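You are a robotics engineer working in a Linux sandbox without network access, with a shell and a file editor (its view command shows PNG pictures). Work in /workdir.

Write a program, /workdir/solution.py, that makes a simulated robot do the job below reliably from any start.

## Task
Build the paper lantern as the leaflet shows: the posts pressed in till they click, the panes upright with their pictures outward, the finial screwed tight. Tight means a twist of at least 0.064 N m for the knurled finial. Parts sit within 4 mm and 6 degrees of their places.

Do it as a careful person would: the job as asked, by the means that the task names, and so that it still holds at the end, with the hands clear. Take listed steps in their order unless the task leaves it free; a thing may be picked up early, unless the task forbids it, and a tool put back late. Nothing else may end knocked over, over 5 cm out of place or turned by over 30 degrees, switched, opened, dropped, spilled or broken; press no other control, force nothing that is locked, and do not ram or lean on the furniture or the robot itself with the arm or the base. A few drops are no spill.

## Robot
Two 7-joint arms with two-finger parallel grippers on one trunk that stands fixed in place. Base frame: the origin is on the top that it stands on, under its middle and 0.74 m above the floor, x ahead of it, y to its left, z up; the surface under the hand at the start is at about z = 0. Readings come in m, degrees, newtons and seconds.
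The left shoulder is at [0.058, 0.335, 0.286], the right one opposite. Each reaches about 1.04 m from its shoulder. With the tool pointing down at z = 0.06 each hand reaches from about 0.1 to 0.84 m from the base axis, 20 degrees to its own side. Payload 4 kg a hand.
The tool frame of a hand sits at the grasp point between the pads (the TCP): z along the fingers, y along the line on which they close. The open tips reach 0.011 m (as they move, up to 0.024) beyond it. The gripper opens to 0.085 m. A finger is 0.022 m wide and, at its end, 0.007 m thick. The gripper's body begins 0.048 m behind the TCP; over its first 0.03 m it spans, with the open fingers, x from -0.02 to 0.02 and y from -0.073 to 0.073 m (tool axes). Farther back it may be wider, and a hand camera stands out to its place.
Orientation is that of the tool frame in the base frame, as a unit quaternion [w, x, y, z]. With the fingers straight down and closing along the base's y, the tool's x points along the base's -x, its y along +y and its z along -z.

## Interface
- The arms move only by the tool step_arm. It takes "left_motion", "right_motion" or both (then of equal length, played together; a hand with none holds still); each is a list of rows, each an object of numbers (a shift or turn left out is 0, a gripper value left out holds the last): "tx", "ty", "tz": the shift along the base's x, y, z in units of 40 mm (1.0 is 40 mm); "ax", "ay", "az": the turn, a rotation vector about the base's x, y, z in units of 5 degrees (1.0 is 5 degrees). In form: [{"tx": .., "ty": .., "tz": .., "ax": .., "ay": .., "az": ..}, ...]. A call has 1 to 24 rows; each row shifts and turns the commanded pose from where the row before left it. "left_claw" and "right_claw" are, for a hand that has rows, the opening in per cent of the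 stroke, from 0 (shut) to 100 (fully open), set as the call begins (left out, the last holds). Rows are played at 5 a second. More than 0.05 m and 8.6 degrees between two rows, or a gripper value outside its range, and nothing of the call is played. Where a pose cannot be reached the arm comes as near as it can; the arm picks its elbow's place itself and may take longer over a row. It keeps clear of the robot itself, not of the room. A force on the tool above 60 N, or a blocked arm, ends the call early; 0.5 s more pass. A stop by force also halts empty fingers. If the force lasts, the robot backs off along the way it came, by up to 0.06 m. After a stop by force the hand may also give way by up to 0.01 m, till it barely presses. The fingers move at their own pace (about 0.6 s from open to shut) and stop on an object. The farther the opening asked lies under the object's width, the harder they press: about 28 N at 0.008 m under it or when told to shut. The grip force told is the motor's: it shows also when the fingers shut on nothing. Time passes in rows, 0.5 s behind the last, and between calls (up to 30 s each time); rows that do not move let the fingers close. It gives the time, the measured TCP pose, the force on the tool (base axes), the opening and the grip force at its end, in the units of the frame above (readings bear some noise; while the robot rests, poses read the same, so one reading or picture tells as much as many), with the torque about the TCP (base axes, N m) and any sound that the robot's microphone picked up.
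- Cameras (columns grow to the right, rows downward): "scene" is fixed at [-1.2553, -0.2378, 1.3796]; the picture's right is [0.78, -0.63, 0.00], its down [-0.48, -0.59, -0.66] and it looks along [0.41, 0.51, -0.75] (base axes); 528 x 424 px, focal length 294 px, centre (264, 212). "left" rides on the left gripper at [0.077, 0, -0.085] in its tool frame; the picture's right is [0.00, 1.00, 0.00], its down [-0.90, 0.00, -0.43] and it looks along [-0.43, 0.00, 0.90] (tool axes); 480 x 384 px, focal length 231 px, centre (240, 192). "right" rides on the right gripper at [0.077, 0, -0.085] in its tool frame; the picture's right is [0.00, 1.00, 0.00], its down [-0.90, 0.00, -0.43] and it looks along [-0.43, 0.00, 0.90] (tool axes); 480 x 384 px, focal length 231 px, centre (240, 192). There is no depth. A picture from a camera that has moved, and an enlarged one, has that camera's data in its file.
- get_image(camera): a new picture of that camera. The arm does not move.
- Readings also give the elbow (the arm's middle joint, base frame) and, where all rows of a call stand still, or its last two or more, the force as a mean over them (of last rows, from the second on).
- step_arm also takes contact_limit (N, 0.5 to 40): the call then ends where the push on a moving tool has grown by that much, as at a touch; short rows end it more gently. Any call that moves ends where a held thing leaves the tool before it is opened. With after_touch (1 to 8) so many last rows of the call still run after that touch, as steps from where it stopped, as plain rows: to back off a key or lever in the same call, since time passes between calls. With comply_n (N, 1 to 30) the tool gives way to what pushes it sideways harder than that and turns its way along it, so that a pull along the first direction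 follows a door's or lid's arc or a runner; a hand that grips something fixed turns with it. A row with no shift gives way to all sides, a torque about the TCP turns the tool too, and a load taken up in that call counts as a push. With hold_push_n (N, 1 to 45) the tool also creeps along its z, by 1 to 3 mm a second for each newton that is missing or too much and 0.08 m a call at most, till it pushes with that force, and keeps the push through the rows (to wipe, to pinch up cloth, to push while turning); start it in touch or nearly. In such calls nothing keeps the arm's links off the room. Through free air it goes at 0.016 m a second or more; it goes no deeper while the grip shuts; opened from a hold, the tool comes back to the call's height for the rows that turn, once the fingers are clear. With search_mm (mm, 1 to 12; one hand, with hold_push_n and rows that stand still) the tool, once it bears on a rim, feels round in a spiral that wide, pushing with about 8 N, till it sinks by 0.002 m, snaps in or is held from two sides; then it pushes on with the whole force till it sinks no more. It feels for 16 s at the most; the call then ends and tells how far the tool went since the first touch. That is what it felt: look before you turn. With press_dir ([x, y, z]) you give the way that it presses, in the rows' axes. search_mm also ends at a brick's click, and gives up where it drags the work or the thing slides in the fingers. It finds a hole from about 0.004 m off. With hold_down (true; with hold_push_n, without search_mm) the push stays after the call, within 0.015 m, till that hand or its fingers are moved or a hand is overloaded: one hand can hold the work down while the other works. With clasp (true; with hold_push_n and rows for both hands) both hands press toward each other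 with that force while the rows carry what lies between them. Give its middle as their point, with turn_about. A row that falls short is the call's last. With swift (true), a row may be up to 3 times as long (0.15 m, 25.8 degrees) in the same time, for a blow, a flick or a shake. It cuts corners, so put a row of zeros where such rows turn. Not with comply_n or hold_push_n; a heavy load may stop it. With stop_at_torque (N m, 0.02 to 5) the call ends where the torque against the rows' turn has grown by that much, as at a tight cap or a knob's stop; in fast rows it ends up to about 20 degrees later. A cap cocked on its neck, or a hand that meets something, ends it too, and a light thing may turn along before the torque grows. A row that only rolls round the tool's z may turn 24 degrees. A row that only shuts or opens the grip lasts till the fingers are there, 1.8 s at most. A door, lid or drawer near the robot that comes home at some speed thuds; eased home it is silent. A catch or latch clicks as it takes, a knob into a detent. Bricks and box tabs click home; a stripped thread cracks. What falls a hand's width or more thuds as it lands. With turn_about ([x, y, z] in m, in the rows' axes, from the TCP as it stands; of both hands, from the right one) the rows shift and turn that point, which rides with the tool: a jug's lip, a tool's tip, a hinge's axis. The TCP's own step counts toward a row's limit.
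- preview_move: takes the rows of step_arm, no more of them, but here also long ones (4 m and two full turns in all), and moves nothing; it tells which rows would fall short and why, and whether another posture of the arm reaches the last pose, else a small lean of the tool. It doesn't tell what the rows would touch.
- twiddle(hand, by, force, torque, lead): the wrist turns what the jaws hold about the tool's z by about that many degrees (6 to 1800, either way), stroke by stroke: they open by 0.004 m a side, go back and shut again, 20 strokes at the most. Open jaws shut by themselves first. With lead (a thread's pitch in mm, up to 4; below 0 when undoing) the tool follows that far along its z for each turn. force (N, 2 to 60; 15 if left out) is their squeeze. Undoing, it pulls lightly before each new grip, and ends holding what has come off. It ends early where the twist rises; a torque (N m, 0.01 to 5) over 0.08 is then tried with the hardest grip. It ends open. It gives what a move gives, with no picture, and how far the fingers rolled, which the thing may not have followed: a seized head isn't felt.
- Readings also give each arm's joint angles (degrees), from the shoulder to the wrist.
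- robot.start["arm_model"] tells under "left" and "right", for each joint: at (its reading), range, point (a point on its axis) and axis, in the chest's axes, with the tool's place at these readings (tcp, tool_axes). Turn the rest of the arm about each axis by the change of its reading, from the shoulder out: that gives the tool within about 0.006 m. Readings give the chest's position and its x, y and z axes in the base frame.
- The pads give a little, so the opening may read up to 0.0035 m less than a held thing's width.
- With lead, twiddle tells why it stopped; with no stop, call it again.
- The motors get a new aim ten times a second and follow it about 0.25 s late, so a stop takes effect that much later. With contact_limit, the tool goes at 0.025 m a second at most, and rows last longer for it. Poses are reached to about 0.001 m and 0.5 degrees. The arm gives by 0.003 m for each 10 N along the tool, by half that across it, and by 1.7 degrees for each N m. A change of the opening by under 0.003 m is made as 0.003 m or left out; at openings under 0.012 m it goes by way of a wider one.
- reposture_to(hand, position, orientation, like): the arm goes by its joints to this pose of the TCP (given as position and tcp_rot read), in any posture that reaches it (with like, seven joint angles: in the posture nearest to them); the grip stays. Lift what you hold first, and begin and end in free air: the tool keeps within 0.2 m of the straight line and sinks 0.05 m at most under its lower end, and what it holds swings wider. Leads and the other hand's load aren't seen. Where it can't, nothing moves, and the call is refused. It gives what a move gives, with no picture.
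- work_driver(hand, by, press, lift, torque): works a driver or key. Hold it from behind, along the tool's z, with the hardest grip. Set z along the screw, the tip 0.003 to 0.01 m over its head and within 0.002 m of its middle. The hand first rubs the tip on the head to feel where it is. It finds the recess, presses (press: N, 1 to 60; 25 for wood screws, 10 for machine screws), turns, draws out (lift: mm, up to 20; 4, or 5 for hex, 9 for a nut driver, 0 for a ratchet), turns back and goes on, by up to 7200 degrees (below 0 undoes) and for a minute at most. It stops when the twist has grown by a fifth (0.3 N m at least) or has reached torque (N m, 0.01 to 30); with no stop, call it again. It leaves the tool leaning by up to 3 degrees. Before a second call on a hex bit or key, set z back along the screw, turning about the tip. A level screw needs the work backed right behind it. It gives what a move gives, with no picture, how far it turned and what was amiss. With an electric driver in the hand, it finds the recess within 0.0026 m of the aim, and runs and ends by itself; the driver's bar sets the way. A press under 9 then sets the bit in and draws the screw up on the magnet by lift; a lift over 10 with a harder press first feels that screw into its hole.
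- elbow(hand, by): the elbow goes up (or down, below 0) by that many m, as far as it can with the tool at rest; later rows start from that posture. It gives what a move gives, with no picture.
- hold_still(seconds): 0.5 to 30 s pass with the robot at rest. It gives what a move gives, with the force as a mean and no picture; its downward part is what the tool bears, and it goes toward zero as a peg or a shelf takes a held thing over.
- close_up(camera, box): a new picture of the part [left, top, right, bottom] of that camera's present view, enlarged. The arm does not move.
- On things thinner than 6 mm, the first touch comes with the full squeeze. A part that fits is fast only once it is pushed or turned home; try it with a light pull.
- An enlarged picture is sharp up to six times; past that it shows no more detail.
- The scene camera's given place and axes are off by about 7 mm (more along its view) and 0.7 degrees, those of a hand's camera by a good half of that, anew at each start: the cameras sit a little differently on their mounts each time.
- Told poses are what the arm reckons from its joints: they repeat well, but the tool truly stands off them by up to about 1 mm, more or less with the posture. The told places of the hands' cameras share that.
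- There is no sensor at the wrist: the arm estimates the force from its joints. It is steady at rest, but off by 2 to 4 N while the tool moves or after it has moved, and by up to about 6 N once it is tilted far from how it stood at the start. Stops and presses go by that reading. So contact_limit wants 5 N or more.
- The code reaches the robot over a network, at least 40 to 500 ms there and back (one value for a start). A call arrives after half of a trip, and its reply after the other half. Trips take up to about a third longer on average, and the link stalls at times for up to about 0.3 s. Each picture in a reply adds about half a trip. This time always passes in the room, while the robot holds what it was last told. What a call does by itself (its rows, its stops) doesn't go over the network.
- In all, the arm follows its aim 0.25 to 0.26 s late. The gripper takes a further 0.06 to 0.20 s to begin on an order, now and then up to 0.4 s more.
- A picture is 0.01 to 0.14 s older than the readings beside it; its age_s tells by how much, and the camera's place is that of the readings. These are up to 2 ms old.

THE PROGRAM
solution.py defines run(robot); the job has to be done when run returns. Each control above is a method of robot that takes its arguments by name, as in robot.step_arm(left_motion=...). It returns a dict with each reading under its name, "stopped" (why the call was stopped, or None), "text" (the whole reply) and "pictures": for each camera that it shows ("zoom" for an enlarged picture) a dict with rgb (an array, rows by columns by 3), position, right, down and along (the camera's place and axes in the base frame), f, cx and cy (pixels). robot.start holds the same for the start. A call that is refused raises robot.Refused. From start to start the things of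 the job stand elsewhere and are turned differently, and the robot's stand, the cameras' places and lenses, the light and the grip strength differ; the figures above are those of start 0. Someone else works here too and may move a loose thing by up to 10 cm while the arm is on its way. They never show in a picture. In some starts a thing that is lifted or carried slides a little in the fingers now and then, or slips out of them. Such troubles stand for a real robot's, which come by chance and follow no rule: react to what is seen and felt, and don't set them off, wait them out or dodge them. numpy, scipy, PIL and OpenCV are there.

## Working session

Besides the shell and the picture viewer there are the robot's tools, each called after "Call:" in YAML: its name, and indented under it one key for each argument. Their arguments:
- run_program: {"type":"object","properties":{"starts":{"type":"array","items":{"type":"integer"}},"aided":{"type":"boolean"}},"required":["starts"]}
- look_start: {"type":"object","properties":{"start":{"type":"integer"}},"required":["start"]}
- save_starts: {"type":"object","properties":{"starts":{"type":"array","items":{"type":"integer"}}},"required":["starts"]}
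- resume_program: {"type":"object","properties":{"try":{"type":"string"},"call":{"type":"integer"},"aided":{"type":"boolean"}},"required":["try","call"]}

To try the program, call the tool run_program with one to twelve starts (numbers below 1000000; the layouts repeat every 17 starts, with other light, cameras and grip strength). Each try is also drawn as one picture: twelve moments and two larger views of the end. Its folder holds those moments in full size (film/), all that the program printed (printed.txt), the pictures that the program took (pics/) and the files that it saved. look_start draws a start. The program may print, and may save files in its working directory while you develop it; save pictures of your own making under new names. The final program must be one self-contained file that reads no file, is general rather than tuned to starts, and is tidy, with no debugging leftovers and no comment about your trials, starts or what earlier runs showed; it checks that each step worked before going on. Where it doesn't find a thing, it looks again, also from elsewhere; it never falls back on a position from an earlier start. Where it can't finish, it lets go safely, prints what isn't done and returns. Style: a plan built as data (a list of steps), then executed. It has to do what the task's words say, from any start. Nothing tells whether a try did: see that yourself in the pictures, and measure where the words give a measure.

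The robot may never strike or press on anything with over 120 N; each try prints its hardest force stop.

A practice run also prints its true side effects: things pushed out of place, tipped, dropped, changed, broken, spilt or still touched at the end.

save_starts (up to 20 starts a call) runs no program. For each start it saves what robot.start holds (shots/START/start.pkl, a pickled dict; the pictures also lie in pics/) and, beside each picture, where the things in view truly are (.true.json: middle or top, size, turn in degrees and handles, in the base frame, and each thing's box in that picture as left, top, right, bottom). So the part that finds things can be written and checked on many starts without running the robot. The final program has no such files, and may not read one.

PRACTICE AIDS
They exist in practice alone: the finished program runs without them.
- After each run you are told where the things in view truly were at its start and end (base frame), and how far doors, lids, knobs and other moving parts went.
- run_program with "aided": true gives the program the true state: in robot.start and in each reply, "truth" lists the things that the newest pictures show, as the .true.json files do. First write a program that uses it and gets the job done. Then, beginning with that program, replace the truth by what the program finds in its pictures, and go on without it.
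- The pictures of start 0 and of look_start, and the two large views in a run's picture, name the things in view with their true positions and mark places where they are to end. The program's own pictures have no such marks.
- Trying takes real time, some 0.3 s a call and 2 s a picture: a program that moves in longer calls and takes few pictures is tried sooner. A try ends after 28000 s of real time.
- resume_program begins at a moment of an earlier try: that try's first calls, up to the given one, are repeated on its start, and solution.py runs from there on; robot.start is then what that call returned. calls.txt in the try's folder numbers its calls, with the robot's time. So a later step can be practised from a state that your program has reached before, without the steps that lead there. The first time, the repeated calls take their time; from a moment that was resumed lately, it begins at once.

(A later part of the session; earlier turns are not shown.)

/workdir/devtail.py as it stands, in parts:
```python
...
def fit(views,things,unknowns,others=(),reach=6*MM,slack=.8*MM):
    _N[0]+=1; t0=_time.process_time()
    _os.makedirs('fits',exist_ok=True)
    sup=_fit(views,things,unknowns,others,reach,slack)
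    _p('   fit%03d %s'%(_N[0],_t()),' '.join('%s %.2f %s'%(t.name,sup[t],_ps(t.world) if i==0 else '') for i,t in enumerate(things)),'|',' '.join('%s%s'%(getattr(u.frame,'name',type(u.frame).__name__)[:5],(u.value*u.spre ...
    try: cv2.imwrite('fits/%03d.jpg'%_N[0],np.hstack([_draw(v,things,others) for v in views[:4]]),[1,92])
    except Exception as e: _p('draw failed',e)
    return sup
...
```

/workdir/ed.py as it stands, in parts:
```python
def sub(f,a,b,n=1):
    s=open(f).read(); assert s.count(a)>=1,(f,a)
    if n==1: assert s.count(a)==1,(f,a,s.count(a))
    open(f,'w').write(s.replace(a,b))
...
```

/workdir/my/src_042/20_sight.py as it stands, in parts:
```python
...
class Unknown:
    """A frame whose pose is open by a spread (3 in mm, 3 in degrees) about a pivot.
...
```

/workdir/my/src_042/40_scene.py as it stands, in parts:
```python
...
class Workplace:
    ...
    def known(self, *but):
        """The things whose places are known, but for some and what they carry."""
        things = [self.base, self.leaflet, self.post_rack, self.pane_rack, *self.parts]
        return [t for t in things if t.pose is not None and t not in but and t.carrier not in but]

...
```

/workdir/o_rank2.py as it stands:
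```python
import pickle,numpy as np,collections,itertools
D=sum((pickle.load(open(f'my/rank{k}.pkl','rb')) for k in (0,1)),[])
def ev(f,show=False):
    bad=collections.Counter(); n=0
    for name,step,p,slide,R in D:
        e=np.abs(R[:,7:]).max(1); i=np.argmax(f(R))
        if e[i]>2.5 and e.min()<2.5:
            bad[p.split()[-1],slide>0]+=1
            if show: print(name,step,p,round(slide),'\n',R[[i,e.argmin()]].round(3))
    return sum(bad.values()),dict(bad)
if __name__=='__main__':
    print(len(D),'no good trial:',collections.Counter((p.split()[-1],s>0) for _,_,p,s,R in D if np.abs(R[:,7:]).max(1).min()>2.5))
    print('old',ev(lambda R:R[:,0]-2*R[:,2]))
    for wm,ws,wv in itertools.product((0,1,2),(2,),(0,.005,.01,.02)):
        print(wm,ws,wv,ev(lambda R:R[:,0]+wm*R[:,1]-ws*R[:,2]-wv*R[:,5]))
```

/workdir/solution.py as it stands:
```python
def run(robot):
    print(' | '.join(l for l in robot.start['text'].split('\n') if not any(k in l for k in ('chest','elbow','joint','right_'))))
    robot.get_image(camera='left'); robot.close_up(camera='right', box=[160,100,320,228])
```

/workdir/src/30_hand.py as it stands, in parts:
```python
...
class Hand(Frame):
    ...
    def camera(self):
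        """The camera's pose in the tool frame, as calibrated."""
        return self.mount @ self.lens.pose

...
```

View /workdir/my/a.png

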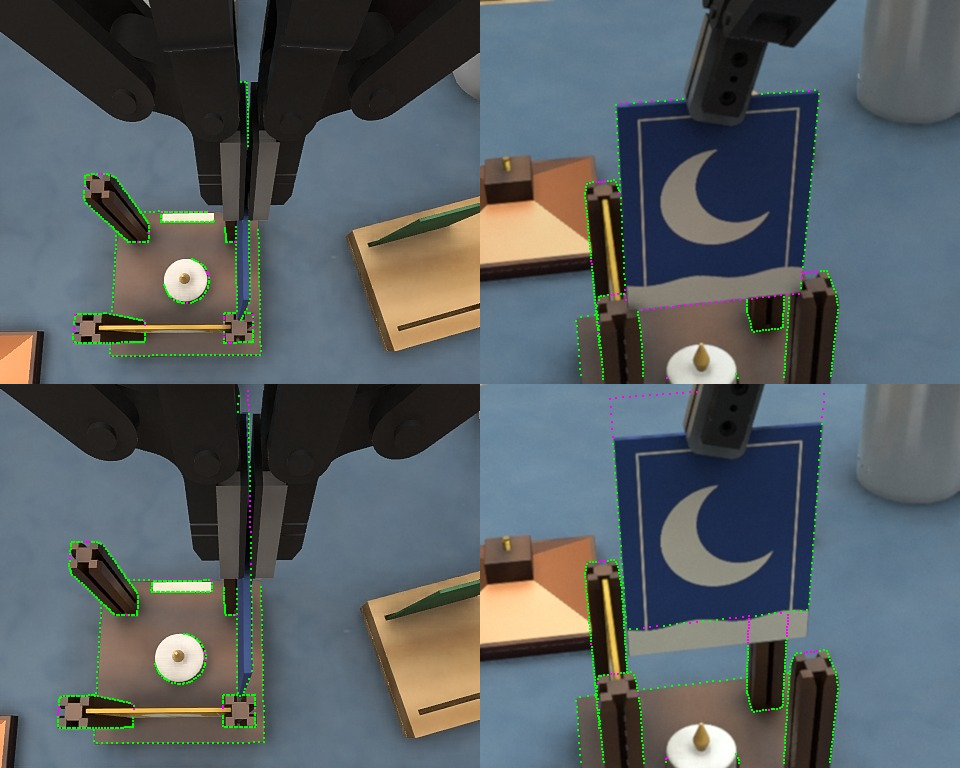

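```bash
cd /workdir && ls && cat build.sh && wc -l src/*.py && grep -n "def measure" -A 110 src/50_job.py
```

```text
__pycache__
build.sh
chain.sh
chk.py
cstat.py
dat.py
devtail.py
dv.py
e.py
ed.py
lc.sh
lg.sh
lib0.py
log.txt
mm.py
mont.py
my
o_1021.py
o_1021b.py
o_234.py
o_cal.py
o_chain.py
o_col.py
o_drift.py
o_end.py
o_exp.py
o_f2.py
o_feas.py
o_fig.py
o_fin.py
o_fin2.py
o_flip.py
o_flip2.py
o_gr.py
o_hov.py
o_jump.py
o_lay.py
o_lost.py
o_map.py
o_mc.py
o_meas.py
o_over.py
o_pane.py
o_post.py
o_rank.py
o_rank2.py
o_rank3.py
o_rank4.py
o_shape.py
o_shape2.py
o_sheet.py
o_side.py
o_slips.py
o_sur.py
o_tea.py
o_top.py
o_tpl.py
o_up.py
o_up2.py
o_way.py
off.py
pics
runs
shots
solution.py
src
start0
t_survey.py
tab.py
tile.py
tr.py
#!/bin/bash
# build.sh [final]
cd /workdir
if [ "$1" = final ]; then cat src/*.py > solution.py; else cat src/*.py devtail.py $@ > solution.py; fi
python3 -c "import ast;ast.parse(open('solution.py').read())" && (python3 -m pyflakes solution.py 2>/dev/null | head); wc -l solution.py
   151 src/00_head.py
   334 src/10_shapes.py
   529 src/20_sight.py
   350 src/30_hand.py
   515 src/40_scene.py
   829 src/50_job.py
  2708 total
427:    def measure(self, hand, views):
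428-        """Fits the held part and the lantern to the views, of which the first is the hand's own.
429-
430-        The part may have slid up or down in the fingers, so the fit starts from several heights.
431-        """
432-        part, (anchor, marks) = hand.held, self.anchor()
433-        taken, pivot = inverse(part.grasp.pose), shift(*anchor.middle)
434-        rough = Unknown(self.base, (2, 2, 0, 0, 0, 0.7), pivot)
435-        fit(views[:1], marks, [rough], self.known(), 8 * MM)
436-
437-        def trial():
438-            slide = gap(part.pose, taken)[0]
439-            unknowns = [Unknown(self.base, (2, 2, 0.5, 0.1, 0.1, 0.7), pivot, roam=0)]
440-            unknowns += [Unknown(view, (1, 1, 1, 0.1, 0.1, 0.1), roam=2) for view in views[1:]]
441-            unknowns += [Unknown(part, (3, 0.5, 3, 0.4, 3, 0.5), np.eye(4), roam=1.3)]
442-            support = fit(views, [part, *marks], unknowns, self.known(), 12 * MM)
443-            lantern = max(support[mark] for mark in marks)
444-            return support[part] - 2 * slide, min(support[part], lantern)
445-
446-        starts = [inverse(hand.pose) @ raised(hand.pose @ taken, slide * MM)
447-                  for slide in (0, -8, 8, -16, -24)]
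448-        return best_outcome([part, self.base, *views], starts, trial)[1]
449-
450-    def line_up(self, hand, place, entry):
451-        """Brings the held part over its place, which it enters at a height, and measures both."""
452-        part = hand.held
453-
454-        def above(height):
455-            return raised(self.base.world @ place, height) @ inverse(part.pose)
456-
457-        top = max(thing.extent[:, 2].max() for thing in [self.base, *self.load(self.base)])
458-        high = max(top - place[2, 3], entry) + 0.035
459-        for _ in range(4):
460-            self.must_travel(hand, above(high))
461-            anchor, marks = self.anchor()
462-            view = hand.look(np.vstack([anchor.extent, part.extent]))
463-            unknown = Unknown(self.base, (3, 3, 0, 0, 0, 1.5))
464-            if max(fit([view], marks, [unknown], self.known(), 10 * MM).values()) > GOOD_FIT:
465-                break
466-            unknown.set(np.zeros(6))
467-            self.find_lantern()
468-        for _ in range(3):
469-            if hand.feel(above(entry + 0.015), step=5 * MM, force=8.0):
470-                hand.move(raised(hand.aim, 0.012), step=5 * MM)
471-            hand.play([STILL])
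472-            points, across = self.surroundings(part, place), hand.pose[:3, 1]
473-            views = [hand.look(points)] + self.watch(hand, points, [across, -across])
474-            if self.measure(hand, views) < GOOD_FIT:
475-                raise Trouble(f"the {part.name} and its place are not seen clearly")
476-            distance, angle = gap(hand.pose, above(entry + 0.015))
477-            if distance < 5 * MM and angle < 3:
478-                return
479-
480-    def steer(self, hand, goal, tolerance):
481-        """Moves the held part's foot exactly to a pose."""
482-        hand.resync()
483-        tool = goal @ inverse(hand.held.pose)
484-        hand.move(tool, step=5 * MM)
485-        hand.home_in(tool, hand.held.pose[:3, 3], tolerance)
486-
487-    def lower(self, hand, *goals, step=3 * MM, force=6.0):
488-        """Leads the held part through poses until it touches something."""
489-        tools = [goal @ inverse(hand.held.pose) for goal in goals]
490-        return hand.feel(*tools, step=step, force=force)
491-
492-    def height_over(self, part, seat):
493-        return part.world[2, 3] - seat[2, 3]
494-
495-    # ------------------------------------------------------------ seating it
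496-
497-    def seat_post(self, hand, seat):
498-        part, self.rig.clicked = hand.held, False
499-        self.steer(hand, raised(seat, 14.5 * MM), 0.5 * MM)
500-        self.lower(hand, raised(seat, -1 * MM))
501-        for force, options in ((8, {}), (12, {"search_mm": 3})):
502-            if not self.rig.clicked and self.height_over(part, seat) > 8 * MM:
503-                hand.press(force, **options)
504-        if not self.rig.clicked:
505-            if self.height_over(part, seat) > 7 * MM:
506-                raise Trouble("the post does not find its socket")
507-            hand.press(20, [STILL] * 8)
508-
509-    def push_home(self, post):
510-        """Presses on a post's top with the shut fingers, for more force than a grip can pass on."""
511-        top = apply(post.world, [0, 0, post.corners[:, 2].max()])
512-        hand = self.hands_by_distance(top)[0]
513-        goal = moved(plumb(hand.pose), top + tip_reach(0.0) * UP - hand.pose[:3, 3])
514-        self.must_travel(hand, raised(goal, 0.04))
515-        hand.move(raised(goal, 0.015), step=0.02, opening=0.0)
516-        hand.feel(raised(goal, -2 * MM))
517-        for force in (30, 38, 45):
518-            if not self.rig.clicked:
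519-                hand.press(force, [STILL] * 8)
520-        hand.move(raised(goal, 0.05), step=0.02)
521-
522-    def seat_plainly(self, hand, seat, entry):
523-        """Sets a part down into or onto its seat."""
524-        part = hand.held
525-        self.steer(hand, raised(seat, entry + 3 * MM), 0.6 * MM)
526-        self.lower(hand, raised(seat, -2 * MM), step=2 * MM, force=5.0)
527-        if self.height_over(part, seat) > 0.5 * entry:
528-            hand.press(6)
529-        if self.height_over(part, seat) > 0.6 * entry:
530-            raise Trouble(f"the {part.name} rests on the rim of its seat")
531-
532-    def seat_pane(self, hand, seat):
533-        """Dips one corner of the pane into its groove, leans it in there, and lowers the rest.
534-
535-        Where a corner lands on a post, it begins again a little to either side.
536-        """
537-        part = hand.held
```

```bash
cd /workdir && cat o_rank.py && cat o_rank3.py && cat o_1021b.py && cat ed.py
```

```text
from o_lost import *
NAMES=[s[0] for s in PLAN]
def cases(name):
    r=off.Run(name); L=open(r.dir+'/log.txt').read().split('\n'); step=None; fresh=True
    for i,l in enumerate(L):
        if l.startswith('STEP'): step=next((k for k,n in enumerate(NAMES) if l.startswith('STEP '+n)),None); fresh=True
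        if 'TROUBLE' in l or l.startswith('  >'): fresh=fresh and 'read_picture' in l
        m=re.match(r'\s+meas\d+ t\d+ ([a-z ]+?) ([\d.]+) \(([-\d. ]+)\|y([-\d.]+) .*inhand (\[.*?\]) .* base \(([-\d. ]+)\|y([-\d.]+) .* views 2',l)
        if m and fresh and step is not None:
            nxt=next(int(x.split()[0][1:]) for x in L[i:] if x.lstrip().startswith('#'))
            yield r,step,m,[n for n in r.pic if n<nxt][-2:]
def one(r,step,m,ns,rng,slide):
    job=job_at(r.name,step); vs=[r.view(n) for n in ns]
    if vs[0].h==vs[1].h: return
    hand=job.rig.hands[vs[0].h]; hand.pose=vs[0].tool
    G=[v.robot_parts[0] for v in vs]
    views=[View(off.picture(r.pic[n]),Frame(v.lens.pose),G,v.table_tint) for n,v in zip(ns,vs)]
    part=job.posts[step-5] if m[1]=='post' else next(p for p in job.parts if p.name==m[1])
    if step>15: job.base.solids.append(placed(job.roof.solids[0],job.roof.pose))
    seen=shift(*np.array(m[3].split(),float)*MM)@turn(z=float(m[4])); off_=np.array(eval(m[5]))*MM
    held=inverse(hand.pose)@seen; held[:3,3]-=off_
    g=min(part.grasps,key=lambda g:np.dot(gap(inverse(g.pose),held),(1,MM)))
    taken=inverse(hand.pose)@raised(hand.pose@inverse(g.pose),slide*MM)
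    part.grasp=g; part.pose=taken; part.carrier=hand; hand.held=part
    B=shift(*np.array(m[6].split(),float)*MM)@turn(z=float(m[7])); ref=(inverse(B)@seen)[:3,3]
    job.base.pose=moved(B,rng.normal(0,[.7,.7,.5])*MM,rng.normal(0,.15,3))
    views[1].pose=moved(views[1].pose,rng.normal(0,.7,3)*MM,rng.normal(0,.05,3))
    anchor,marks=job.anchor(); pivot=shift(*anchor.middle); self=job
    fit(views[:1],marks,[Unknown(self.base,(2,2,0,0,0,0.7),pivot)],self.known(),8*MM)
    rows=[]
    def trial():
        s0=gap(part.pose,taken)[0]
        unknowns=[Unknown(self.base,(2,2,0.5,0.1,0.1,0.7),pivot,roam=0)]
        unknowns+=[Unknown(view,(1,1,1,0.1,0.1,0.1),roam=2) for view in views[1:]]
        unknowns+=[Unknown(part,(3,0.5,3,0.4,3,0.5),np.eye(4),roam=1.3)]
        sup=fit(views,[part,*marks],unknowns,self.known(),12*MM)
        rows.append([sup[part],np.mean([sup[k] for k in marks]),s0,gap(part.pose,taken)[0],*[u.value@u.value for u in unknowns],*((inverse(self.base.world)@part.world)[:3,3]-ref)/MM])
        return 0
    best_outcome([part,self.base,*views],[inverse(hand.pose)@raised(hand.pose@taken,s*MM) for s in (0,-8,8,-16,-24)],trial)
    return (r.name,step,m[1],slide,np.array(rows))
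if __name__=='__main__':
    k=int(sys.argv[1]); rng=np.random.default_rng(k); out=[]
    names=[d[5:] for d in sorted(glob.glob('runs/04[07]_*')+glob.glob('runs/03[89]_*')) if os.path.exists(d+'/truth.pkl')][::-1][k::2]
    t0=time.time()
    for name in names:
        for c in cases(name):
            for slide in [0,rng.uniform(3,22)]+([0] if 'pane' in c[2][1] else []):
                try: o=one(*c,rng,slide)
                except Exception as e: print(name,c[1],repr(e)); o=None
                if o: out.append(o)
        pickle.dump(out,open(f'my/rank{k}.pkl','wb'))
        if time.time()-t0>480: break
    print(len(out),name)
from o_rank2 import *
f=lambda R:R[:,0]+1.5*R[:,1]-2*R[:,2]-.007*R[:,5]
for name,step,p,slide,R in D:
    e=np.abs(R[:,7:]).max(1); i=np.argmax(f(R))
    if e[i]>2.5: print(name,step,p[:5],round(slide),'chosen',R[i,[0,1,2,3,5,7,8,9]].round(2).tolist(),'best',R[e.argmin(),[0,1,2,5,7,8,9]].round(2).tolist() if e.argmin()!=i else '')
import o_1021 as O
from o_1021 import *
B=job.base.pose.copy(); rng=np.random.default_rng(1)
g=min(part.grasps,key=lambda g:np.dot(gap(V(384,0)[1]@inverse(g.pose),raised(B@PANE_PLACES['back'],.122)),(1,MM)))
print(g.price,g.pose[:3,3]*1e3)
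def case(a,b,base,show=True):
    pa,ta,la,ia=V(a,0); pb,tb,lb,ib=V(b,1)
    G=[fixed('g',gripper(.0023),ta),fixed('g',gripper(.085),tb)]
    views=[View(pa,la,G,ia),View(pb,lb,G,ib)]; P0=views[1].pose
    hand.pose=ta; job.base.pose=base
    part.grasp=g; part.pose=inverse(g.pose); part.carrier=hand; hand.held=part
    s=job.measure(hand,views); o,sp=difference(inverse(g.pose),part.pose)
    rel=inverse(job.base.world@PANE_PLACES['back'])@part.world
    err=rel[2,3]*1e3-(ta[2,3]*1e3-127.2)
    if show or abs(err)>2.5: print(a,'%.2f'%s,'err %.1f'%err,'rel',(rel[:3,3]*1e3).round(1),'inhand',(o*1e3).round(1),sp.round(1),'base',ps(job.base.pose),'view',(difference(P0,views[1].pose)[0]*1e3).round(1),difference(P0,views[1].pose)[1].round(2))
    return err,views
if __name__=='__main__':
    bad=[]; E=[]
    for k in range(6):
        base=moved(shift(.3,.099,.0015),rng.normal(0,[.7,.7,.5])*MM,rng.normal(0,.2,3))
        for a,b in((371,377),(384,385),(405,406),(469,470)):
            e,views=case(a,b,base,False); E.append(e)
            if abs(e)>2.5: bad.append(draw(views,[part,*job.framework()]))
    print(np.round(E,1).reshape(-1,4).T)
    if bad: cv2.imwrite('my/a.png',np.vstack(bad[:2]))
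def sub(f,a,b,n=1):
    s=open(f).read(); assert s.count(a)>=1,(f,a)
    if n==1: assert s.count(a)==1,(f,a,s.count(a))
    open(f,'w').write(s.replace(a,b))
H,S,V,A,W,J=['src/%s.py'%n for n in('00_head','10_shapes','20_sight','30_hand','40_scene','50_job')]
```

```bash
cd /workdir && grep -n "class Unknown" -A 40 src/20_sight.py && grep -n "def best_outcome" -A 32 src/*.py && sed -n 1,30p o_rank2.py
```

```text
446:class Unknown:
447-    """A frame whose pose is open by a spread (3 in mm, 3 in degrees) about a pivot.
448-
449-    The first, rough search for edges ranges over roam times that spread.
450-    """
451-
452-    def __init__(self, frame, spread, pivot=None, roam=1.0):
453-        self.frame, self.start, self.roam = frame, frame.pose, roam
454-        self.pivot = shift(*frame.pose[:3, 3]) if pivot is None else pivot
455-        self.spread = np.array(spread, float)
456-        self.set(np.zeros(6))
457-
458-    def set(self, value):
459-        """Moves the frame; the value counts in spreads."""
460-        self.value, change = value, value * self.spread
461-        self.frame.pose = (self.pivot @ shift(*change[:3] * MM) @ turn(*change[3:])
462-                           @ inverse(self.pivot) @ self.start)
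463-
464-    def slopes(self, outlines):
465-        """How the outlines' points move with each of the six values."""
466-        def motion():
467-            return np.concatenate([outline.motion() for outline in outlines])
468-        value, now, columns = self.value, motion(), []
469-        for nudge in np.eye(6) * 0.01:
470-            self.set(value + nudge)
471-            columns.append((motion() - now) / 0.01 if nudge @ self.spread else 0 * now)
472-        self.set(value)
473-        return np.column_stack(columns)
474-
475-
476-def scatter(outlines, unknown, slack):
477-    """Tries many values of an unknown and keeps the one that puts the outlines on most edges."""
478-    chance = np.random.default_rng(0)
479-    slopes = np.split(unknown.slopes(outlines), np.cumsum([o.count for o in outlines])[:-1])
480-    movers = [(outline, slope * unknown.roam) for outline, slope in zip(outlines, slopes)
481-              if np.abs(slope).max() * unknown.roam > 0.7]
482-    if not movers:
483-        return
484-    best, weight = np.zeros(6), 0.004 * sum(outline.count for outline, _ in movers)
485-    for width, count in ((1.1, 2500), (0.35, 600), (0.12, 300)):
486-        steps = np.vstack([np.zeros(6), chance.normal(0, width, (count, 6))])
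src/00_head.py:132:def best_outcome(frames, starts, trial):
src/00_head.py-133-    """Runs a trial from several poses of the first frame; keeps and gives the best outcome."""
src/00_head.py-134-    def put(poses):
src/00_head.py-135-        for frame, pose in zip(frames, poses):
src/00_head.py-136-            frame.pose = pose
src/00_head.py-137-
src/00_head.py-138-    before, outcomes = [frame.pose for frame in frames[1:]], []
src/00_head.py-139-    for start in starts:
src/00_head.py-140-        put([start, *before])
src/00_head.py-141-        outcomes.append((trial(), [frame.pose for frame in frames]))
src/00_head.py-142-    outcome, poses = max(outcomes, key=lambda pair: pair[0])
src/00_head.py-143-    put(poses)
src/00_head.py-144-    return outcome
src/00_head.py-145-
src/00_head.py-146-
src/00_head.py-147-def slid(pose):
src/00_head.py-148-    """A pose, and those a little up and down its own axis."""
src/00_head.py-149-    return [pose @ shift(z=slide * MM) for slide in (0, -12, 12)]
src/00_head.py-150-
src/00_head.py-151-
import pickle,numpy as np,collections,itertools
D=sum((pickle.load(open(f'my/rank{k}.pkl','rb')) for k in (0,1)),[])
def ev(f,show=False):
    bad=collections.Counter(); n=0
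    for name,step,p,slide,R in D:
        e=np.abs(R[:,7:]).max(1); i=np.argmax(f(R))
        if e[i]>2.5 and e.min()<2.5:
            bad[p.split()[-1],slide>0]+=1
            if show: print(name,step,p,round(slide),'\n',R[[i,e.argmin()]].round(3))
    return sum(bad.values()),dict(bad)
if __name__=='__main__':
    print(len(D),'no good trial:',collections.Counter((p.split()[-1],s>0) for _,_,p,s,R in D if np.abs(R[:,7:]).max(1).min()>2.5))
    print('old',ev(lambda R:R[:,0]-2*R[:,2]))
    for wm,ws,wv in itertools.product((0,1,2),(2,),(0,.005,.01,.02)):
        print(wm,ws,wv,ev(lambda R:R[:,0]+wm*R[:,1]-ws*R[:,2]-wv*R[:,5]))
```

```bash
cd /workdir && cat > e.py <<'EOF'
from ed import *
sub(J,'''        The part may have slid up or down in the fingers, so the fit starts from several heights.
        """''','''        The part may have slid up or down in the fingers, so the fit starts from several heights.
        That one counts which explains most edges with the least slide and shift of the cameras.
        """''')
sub(J,'''            unknowns = [Unknown(self.base, (2, 2, 0.5, 0.1, 0.1, 0.7), pivot, roam=0)]
            unknowns += [Unknown(view, (1, 1, 1, 0.1, 0.1, 0.1), roam=2) for view in views[1:]]
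            unknowns += [Unknown(part, (3, 0.5, 3, 0.4, 3, 0.5), np.eye(4), roam=1.3)]
            support = fit(views, [part, *marks], unknowns, self.known(), 12 * MM)
            lantern = max(support[mark] for mark in marks)
            return support[part] - 2 * slide, min(support[part], lantern)
''','''            cameras = [Unknown(view, (1, 1, 1, 0.1, 0.1, 0.1), roam=2) for view in views[1:]]
            unknowns = [Unknown(self.base, (2, 2, 0.5, 0.1, 0.1, 0.7), pivot, roam=0), *cameras,
                        Unknown(part, (3, 0.5, 3, 0.4, 3, 0.5), np.eye(4), roam=1.3)]
            support = fit(views, [part, *marks], unknowns, self.known(), 12 * MM)
            lantern = [support[mark] for mark in marks]
            cost = 2 * slide + 0.007 * sum(camera.value @ camera.value for camera in cameras)
            return support[part] + 1.5 * np.mean(lantern) - cost, min(support[part], max(lantern))
''')
EOF
PYTHONPATH=. python3 e.py && ./build.sh && timeout 500 python3 o_1021b.py; ./build.sh final; awk 'length>100' solution.py | head; cp solution.py my/final_049.py; grep -n "def watch" -A 45 src/*.py
```

```text
2825 solution.py
0.0 [-7.49879891e-32  1.22464680e-15  1.00000000e+02]
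469 0.89 err 4.1 rel [  0.6   1.9 132.6] inhand [ 3.  -1.1 -4.1] [0.  0.8 0.1] base (299.6 98.6 1.3|az75.9 t0.2) view [2.1 0.6 2.8] [-0.06 -0.27  0.1 ]
405 0.89 err 4.1 rel [  0.7   1.9 131.2] inhand [ 2.3 -0.8 -4.3] [-0.1  0.2  0. ] base (299.5 98.8 1.5|az71.1 t0.1) view [1.9 0.5 2.9] [-0.04 -0.29  0.08]
469 0.89 err 4.2 rel [  0.7   1.6 132.7] inhand [ 2.9 -0.9 -4.2] [-0.1  0.8  0. ] base (299.7 98.8 1.2|az90.4 t0.1) view [1.9 0.6 3.1] [-0.03 -0.26  0.08]
469 0.90 err 4.1 rel [  0.7   1.7 132.6] inhand [ 3.  -1.1 -4. ] [0.  0.8 0.1] base (299.5 98.8 1.1|az45.6 t0.2) view [2.  0.6 2.9] [-0.05 -0.26  0.09]
469 0.89 err 4.1 rel [  0.5   1.7 132.6] inhand [ 3.  -1.1 -4.1] [0.  0.8 0.1] base (299.7 98.7 1.2|az87.2 t0.1) view [2.1 0.5 2.8] [-0.04 -0.27  0.09]
[[0.2 0.7 1.  0.2 0.3 1.2]
 [0.5 1.3 1.3 0.8 0.8 1.4]
 [1.1 4.1 1.  1.4 1.4 1.3]
 [4.1 1.7 4.2 4.1 4.1 1.7]]
2710 solution.py
src/50_job.py:404:    def watch(self, hand, points, directions):
src/50_job.py-405-        """The other hand's view of some points, best in one of some directions."""
src/50_job.py-406-        observer = self.rig.other(hand)
src/50_job.py-407-
src/50_job.py-408-        def worth(vantage):
src/50_job.py-409-            seen, heading, pose = vantage
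src/50_job.py-410-            facing = max(math.cos(math.radians(heading - azimuth(way))) for way in directions)
src/50_job.py-411-            return seen + 0.6 * facing + 0.3 * (gap(observer.pose, pose)[0] < 0.02)
src/50_job.py-412-
src/50_job.py-413-        vantages = self.vantages(observer, points, (0.38, 0.46), (-30, -15), [hand.held])
src/50_job.py-414-        for _, _, pose in sorted(vantages, key=worth, reverse=True)[:5]:
src/50_job.py-415-            if gap(observer.pose, pose)[0] < 0.02 or self.travel(observer, pose, STROKE):
src/50_job.py-416-                return [observer.look(points, 1.2)]
src/50_job.py-417-        return []
src/50_job.py-418-
src/50_job.py-419-    def surroundings(self, part, place):
src/50_job.py-420-        """The points that a picture of a part over its place should hold."""
src/50_job.py-421-        seat = apply(self.base.world @ place, part.corners)
src/50_job.py-422-        level = max(seat[:, 2].min(), min(seat[:, 2].max(), part.extent[:, 2].min() - 0.015))
src/50_job.py-423-        halves = np.abs(part.corners[:, :2]).max(0) / MM + 22
src/50_job.py-424-        rim = apply(self.base.world @ place, block(*halves, 1).corners)
src/50_job.py-425-        return np.vstack([part.extent, rim * [1, 1, 0] + level * UP])
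src/50_job.py-426-
src/50_job.py-427-    def measure(self, hand, views):
src/50_job.py-428-        """Fits the held part and the lantern to the views, of which the first is the hand's own.
src/50_job.py-429-
src/50_job.py-430-        The part may have slid up or down in the fingers, so the fit starts from several heights.
src/50_job.py-431-        That one counts which explains most edges with the least slide and shift of the cameras.
src/50_job.py-432-        """
src/50_job.py-433-        part, (anchor, marks) = hand.held, self.anchor()
src/50_job.py-434-        taken, pivot = inverse(part.grasp.pose), shift(*anchor.middle)
src/50_job.py-435-        rough = Unknown(self.base, (2, 2, 0, 0, 0, 0.7), pivot)
src/50_job.py-436-        fit(views[:1], marks, [rough], self.known(), 8 * MM)
src/50_job.py-437-
src/50_job.py-438-        def trial():
src/50_job.py-439-            slide = gap(part.pose, taken)[0]
src/50_job.py-440-            cameras = [Unknown(view, (1, 1, 1, 0.1, 0.1, 0.1), roam=2) for view in views[1:]]
src/50_job.py-441-            unknowns = [Unknown(self.base, (2, 2, 0.5, 0.1, 0.1, 0.7), pivot, roam=0), *cameras,
src/50_job.py-442-                        Unknown(part, (3, 0.5, 3, 0.4, 3, 0.5), np.eye(4), roam=1.3)]
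src/50_job.py-443-            support = fit(views, [part, *marks], unknowns, self.known(), 12 * MM)
src/50_job.py-444-            lantern = [support[mark] for mark in marks]
src/50_job.py-445-            cost = 2 * slide + 0.007 * sum(camera.value @ camera.value for camera in cameras)
src/50_job.py-446-            return support[part] + 1.5 * np.mean(lantern) - cost, min(support[part], max(lantern))
src/50_job.py-447-
src/50_job.py-448-        starts = [inverse(hand.pose) @ raised(hand.pose @ taken, slide * MM)
src/50_job.py-449-                  for slide in (0, -8, 8, -16, -24)]
```

```bash
cd /workdir && sed -n 534,600p src/50_job.py
```

```text
    def seat_pane(self, hand, seat):
        """Dips one corner of the pane into its groove, leans it in there, and lowers the rest.

        Where a corner lands on a post, it begins again a little to either side.
        """
        part = hand.held
        corner = shift(y=part.corners[:, 1].max())
        slant = corner @ turn(x=-4) @ inverse(corner)
        for aside in (0.0, -1.5, 1.5):
            aim = seat @ shift(y=aside * MM)
            start, *way = [aim @ shift(y=y * MM, z=z * MM) @ slant
                           for y, z in ((-2.2, 110), (-2.2, 101.5), (0.8, 101.5), (0.6, 95))]
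            self.steer(hand, start, 0.5 * MM)
            if not self.lower(hand, *way, raised(aim, 85 * MM), step=2 * MM, force=7.0):
                self.lower(hand, raised(aim, -2 * MM), step=5 * MM, force=8.0)
            if self.height_over(part, seat) < 90 * MM:
                break
        if 2 * MM < self.height_over(part, seat) < 90 * MM:
            hand.press(8, [STILL] * 10)
        if self.height_over(part, seat) > 0.025:
            raise Trouble(f"the {part.name} sticks in the grooves")

    def seat_finial(self, hand, seat):
        """Feels the top of the stud with the finial's rim, then finds where it sinks below that."""
        def height(x, y):
            goal = moved(seat, (turn(z=azimuth(hand.pose[:3, 1])) @ [y, x, 0, 0])[:3] * MM)
            if self.height_over(hand.held, goal) < 5 * MM:
                hand.move(raised(hand.aim, 4 * MM), step=2 * MM)
            self.steer(hand, raised(goal, 7 * MM), 0.4 * MM)
            self.lower(hand, raised(goal, -4 * MM), step=2 * MM, force=5.0)
            hand.press(6, [STILL] * 6)
            return hand.pose[2, 3]

        stud, spots = height(0, 7), ((0, 0), (2, 0), (-2, 0), (0, 2), (0, -2))
        if not any(height(*spot) < stud - 1.5 * MM for spot in spots):
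            raise Trouble("the finial does not go onto its stud")

    def let_go(self, hand, seat, carrier):
        """Leaves the held part on the lantern or the table and draws the fingers clear of it."""
        part, hand.held = hand.held, None
        part.pose, part.carrier = seat, None
        part.attach(carrier)
        hand.set_opening(part.grasp.width + RELEASE)
        hand.resync()
        lowest = apply(hand.pose, gripper_dots(round(hand.opening / MM))[0])[:, 2].min()
        hand.move(raised(hand.aim, max(part.extent[:, 2].max() + 0.03 - lowest, 0.05)), step=0.015)

    def close_views(self, part):
        hand, along = self.nearest_hand(part.middle), part.world[:3, 0] * isinstance(part, Pane)
        return self.tour(hand, [part], (0.3, 0.3), (-25, -10), along=along)

    def seen_in_place(self, part, views):
        """Fits a part on the lantern to the views; tells whether they show it."""
        marks = [mark for mark in self.framework() if mark is not part]
        unknowns = [Unknown(self.base, (1.5, 1.5, 0.5, 0.1, 0.1, 0.7))]
        unknowns += [Unknown(view, (1, 1, 1, 0.1, 0.1, 0.1)) for view in views[1:]]
        unknowns += [Unknown(part, (1.5, 1.5, 2, 1.5, 1.5, 0 if part.round else 2))]
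        if views and fit(views, [part, *marks], unknowns, self.known(), 8 * MM)[part] > GOOD_FIT:
            if not isinstance(part, Pane):
                return True
            if self.shows_top(part, views):
                self.read_picture(part, views)
                return True
        for unknown in unknowns:
            unknown.set(np.zeros(6))
        return False
```

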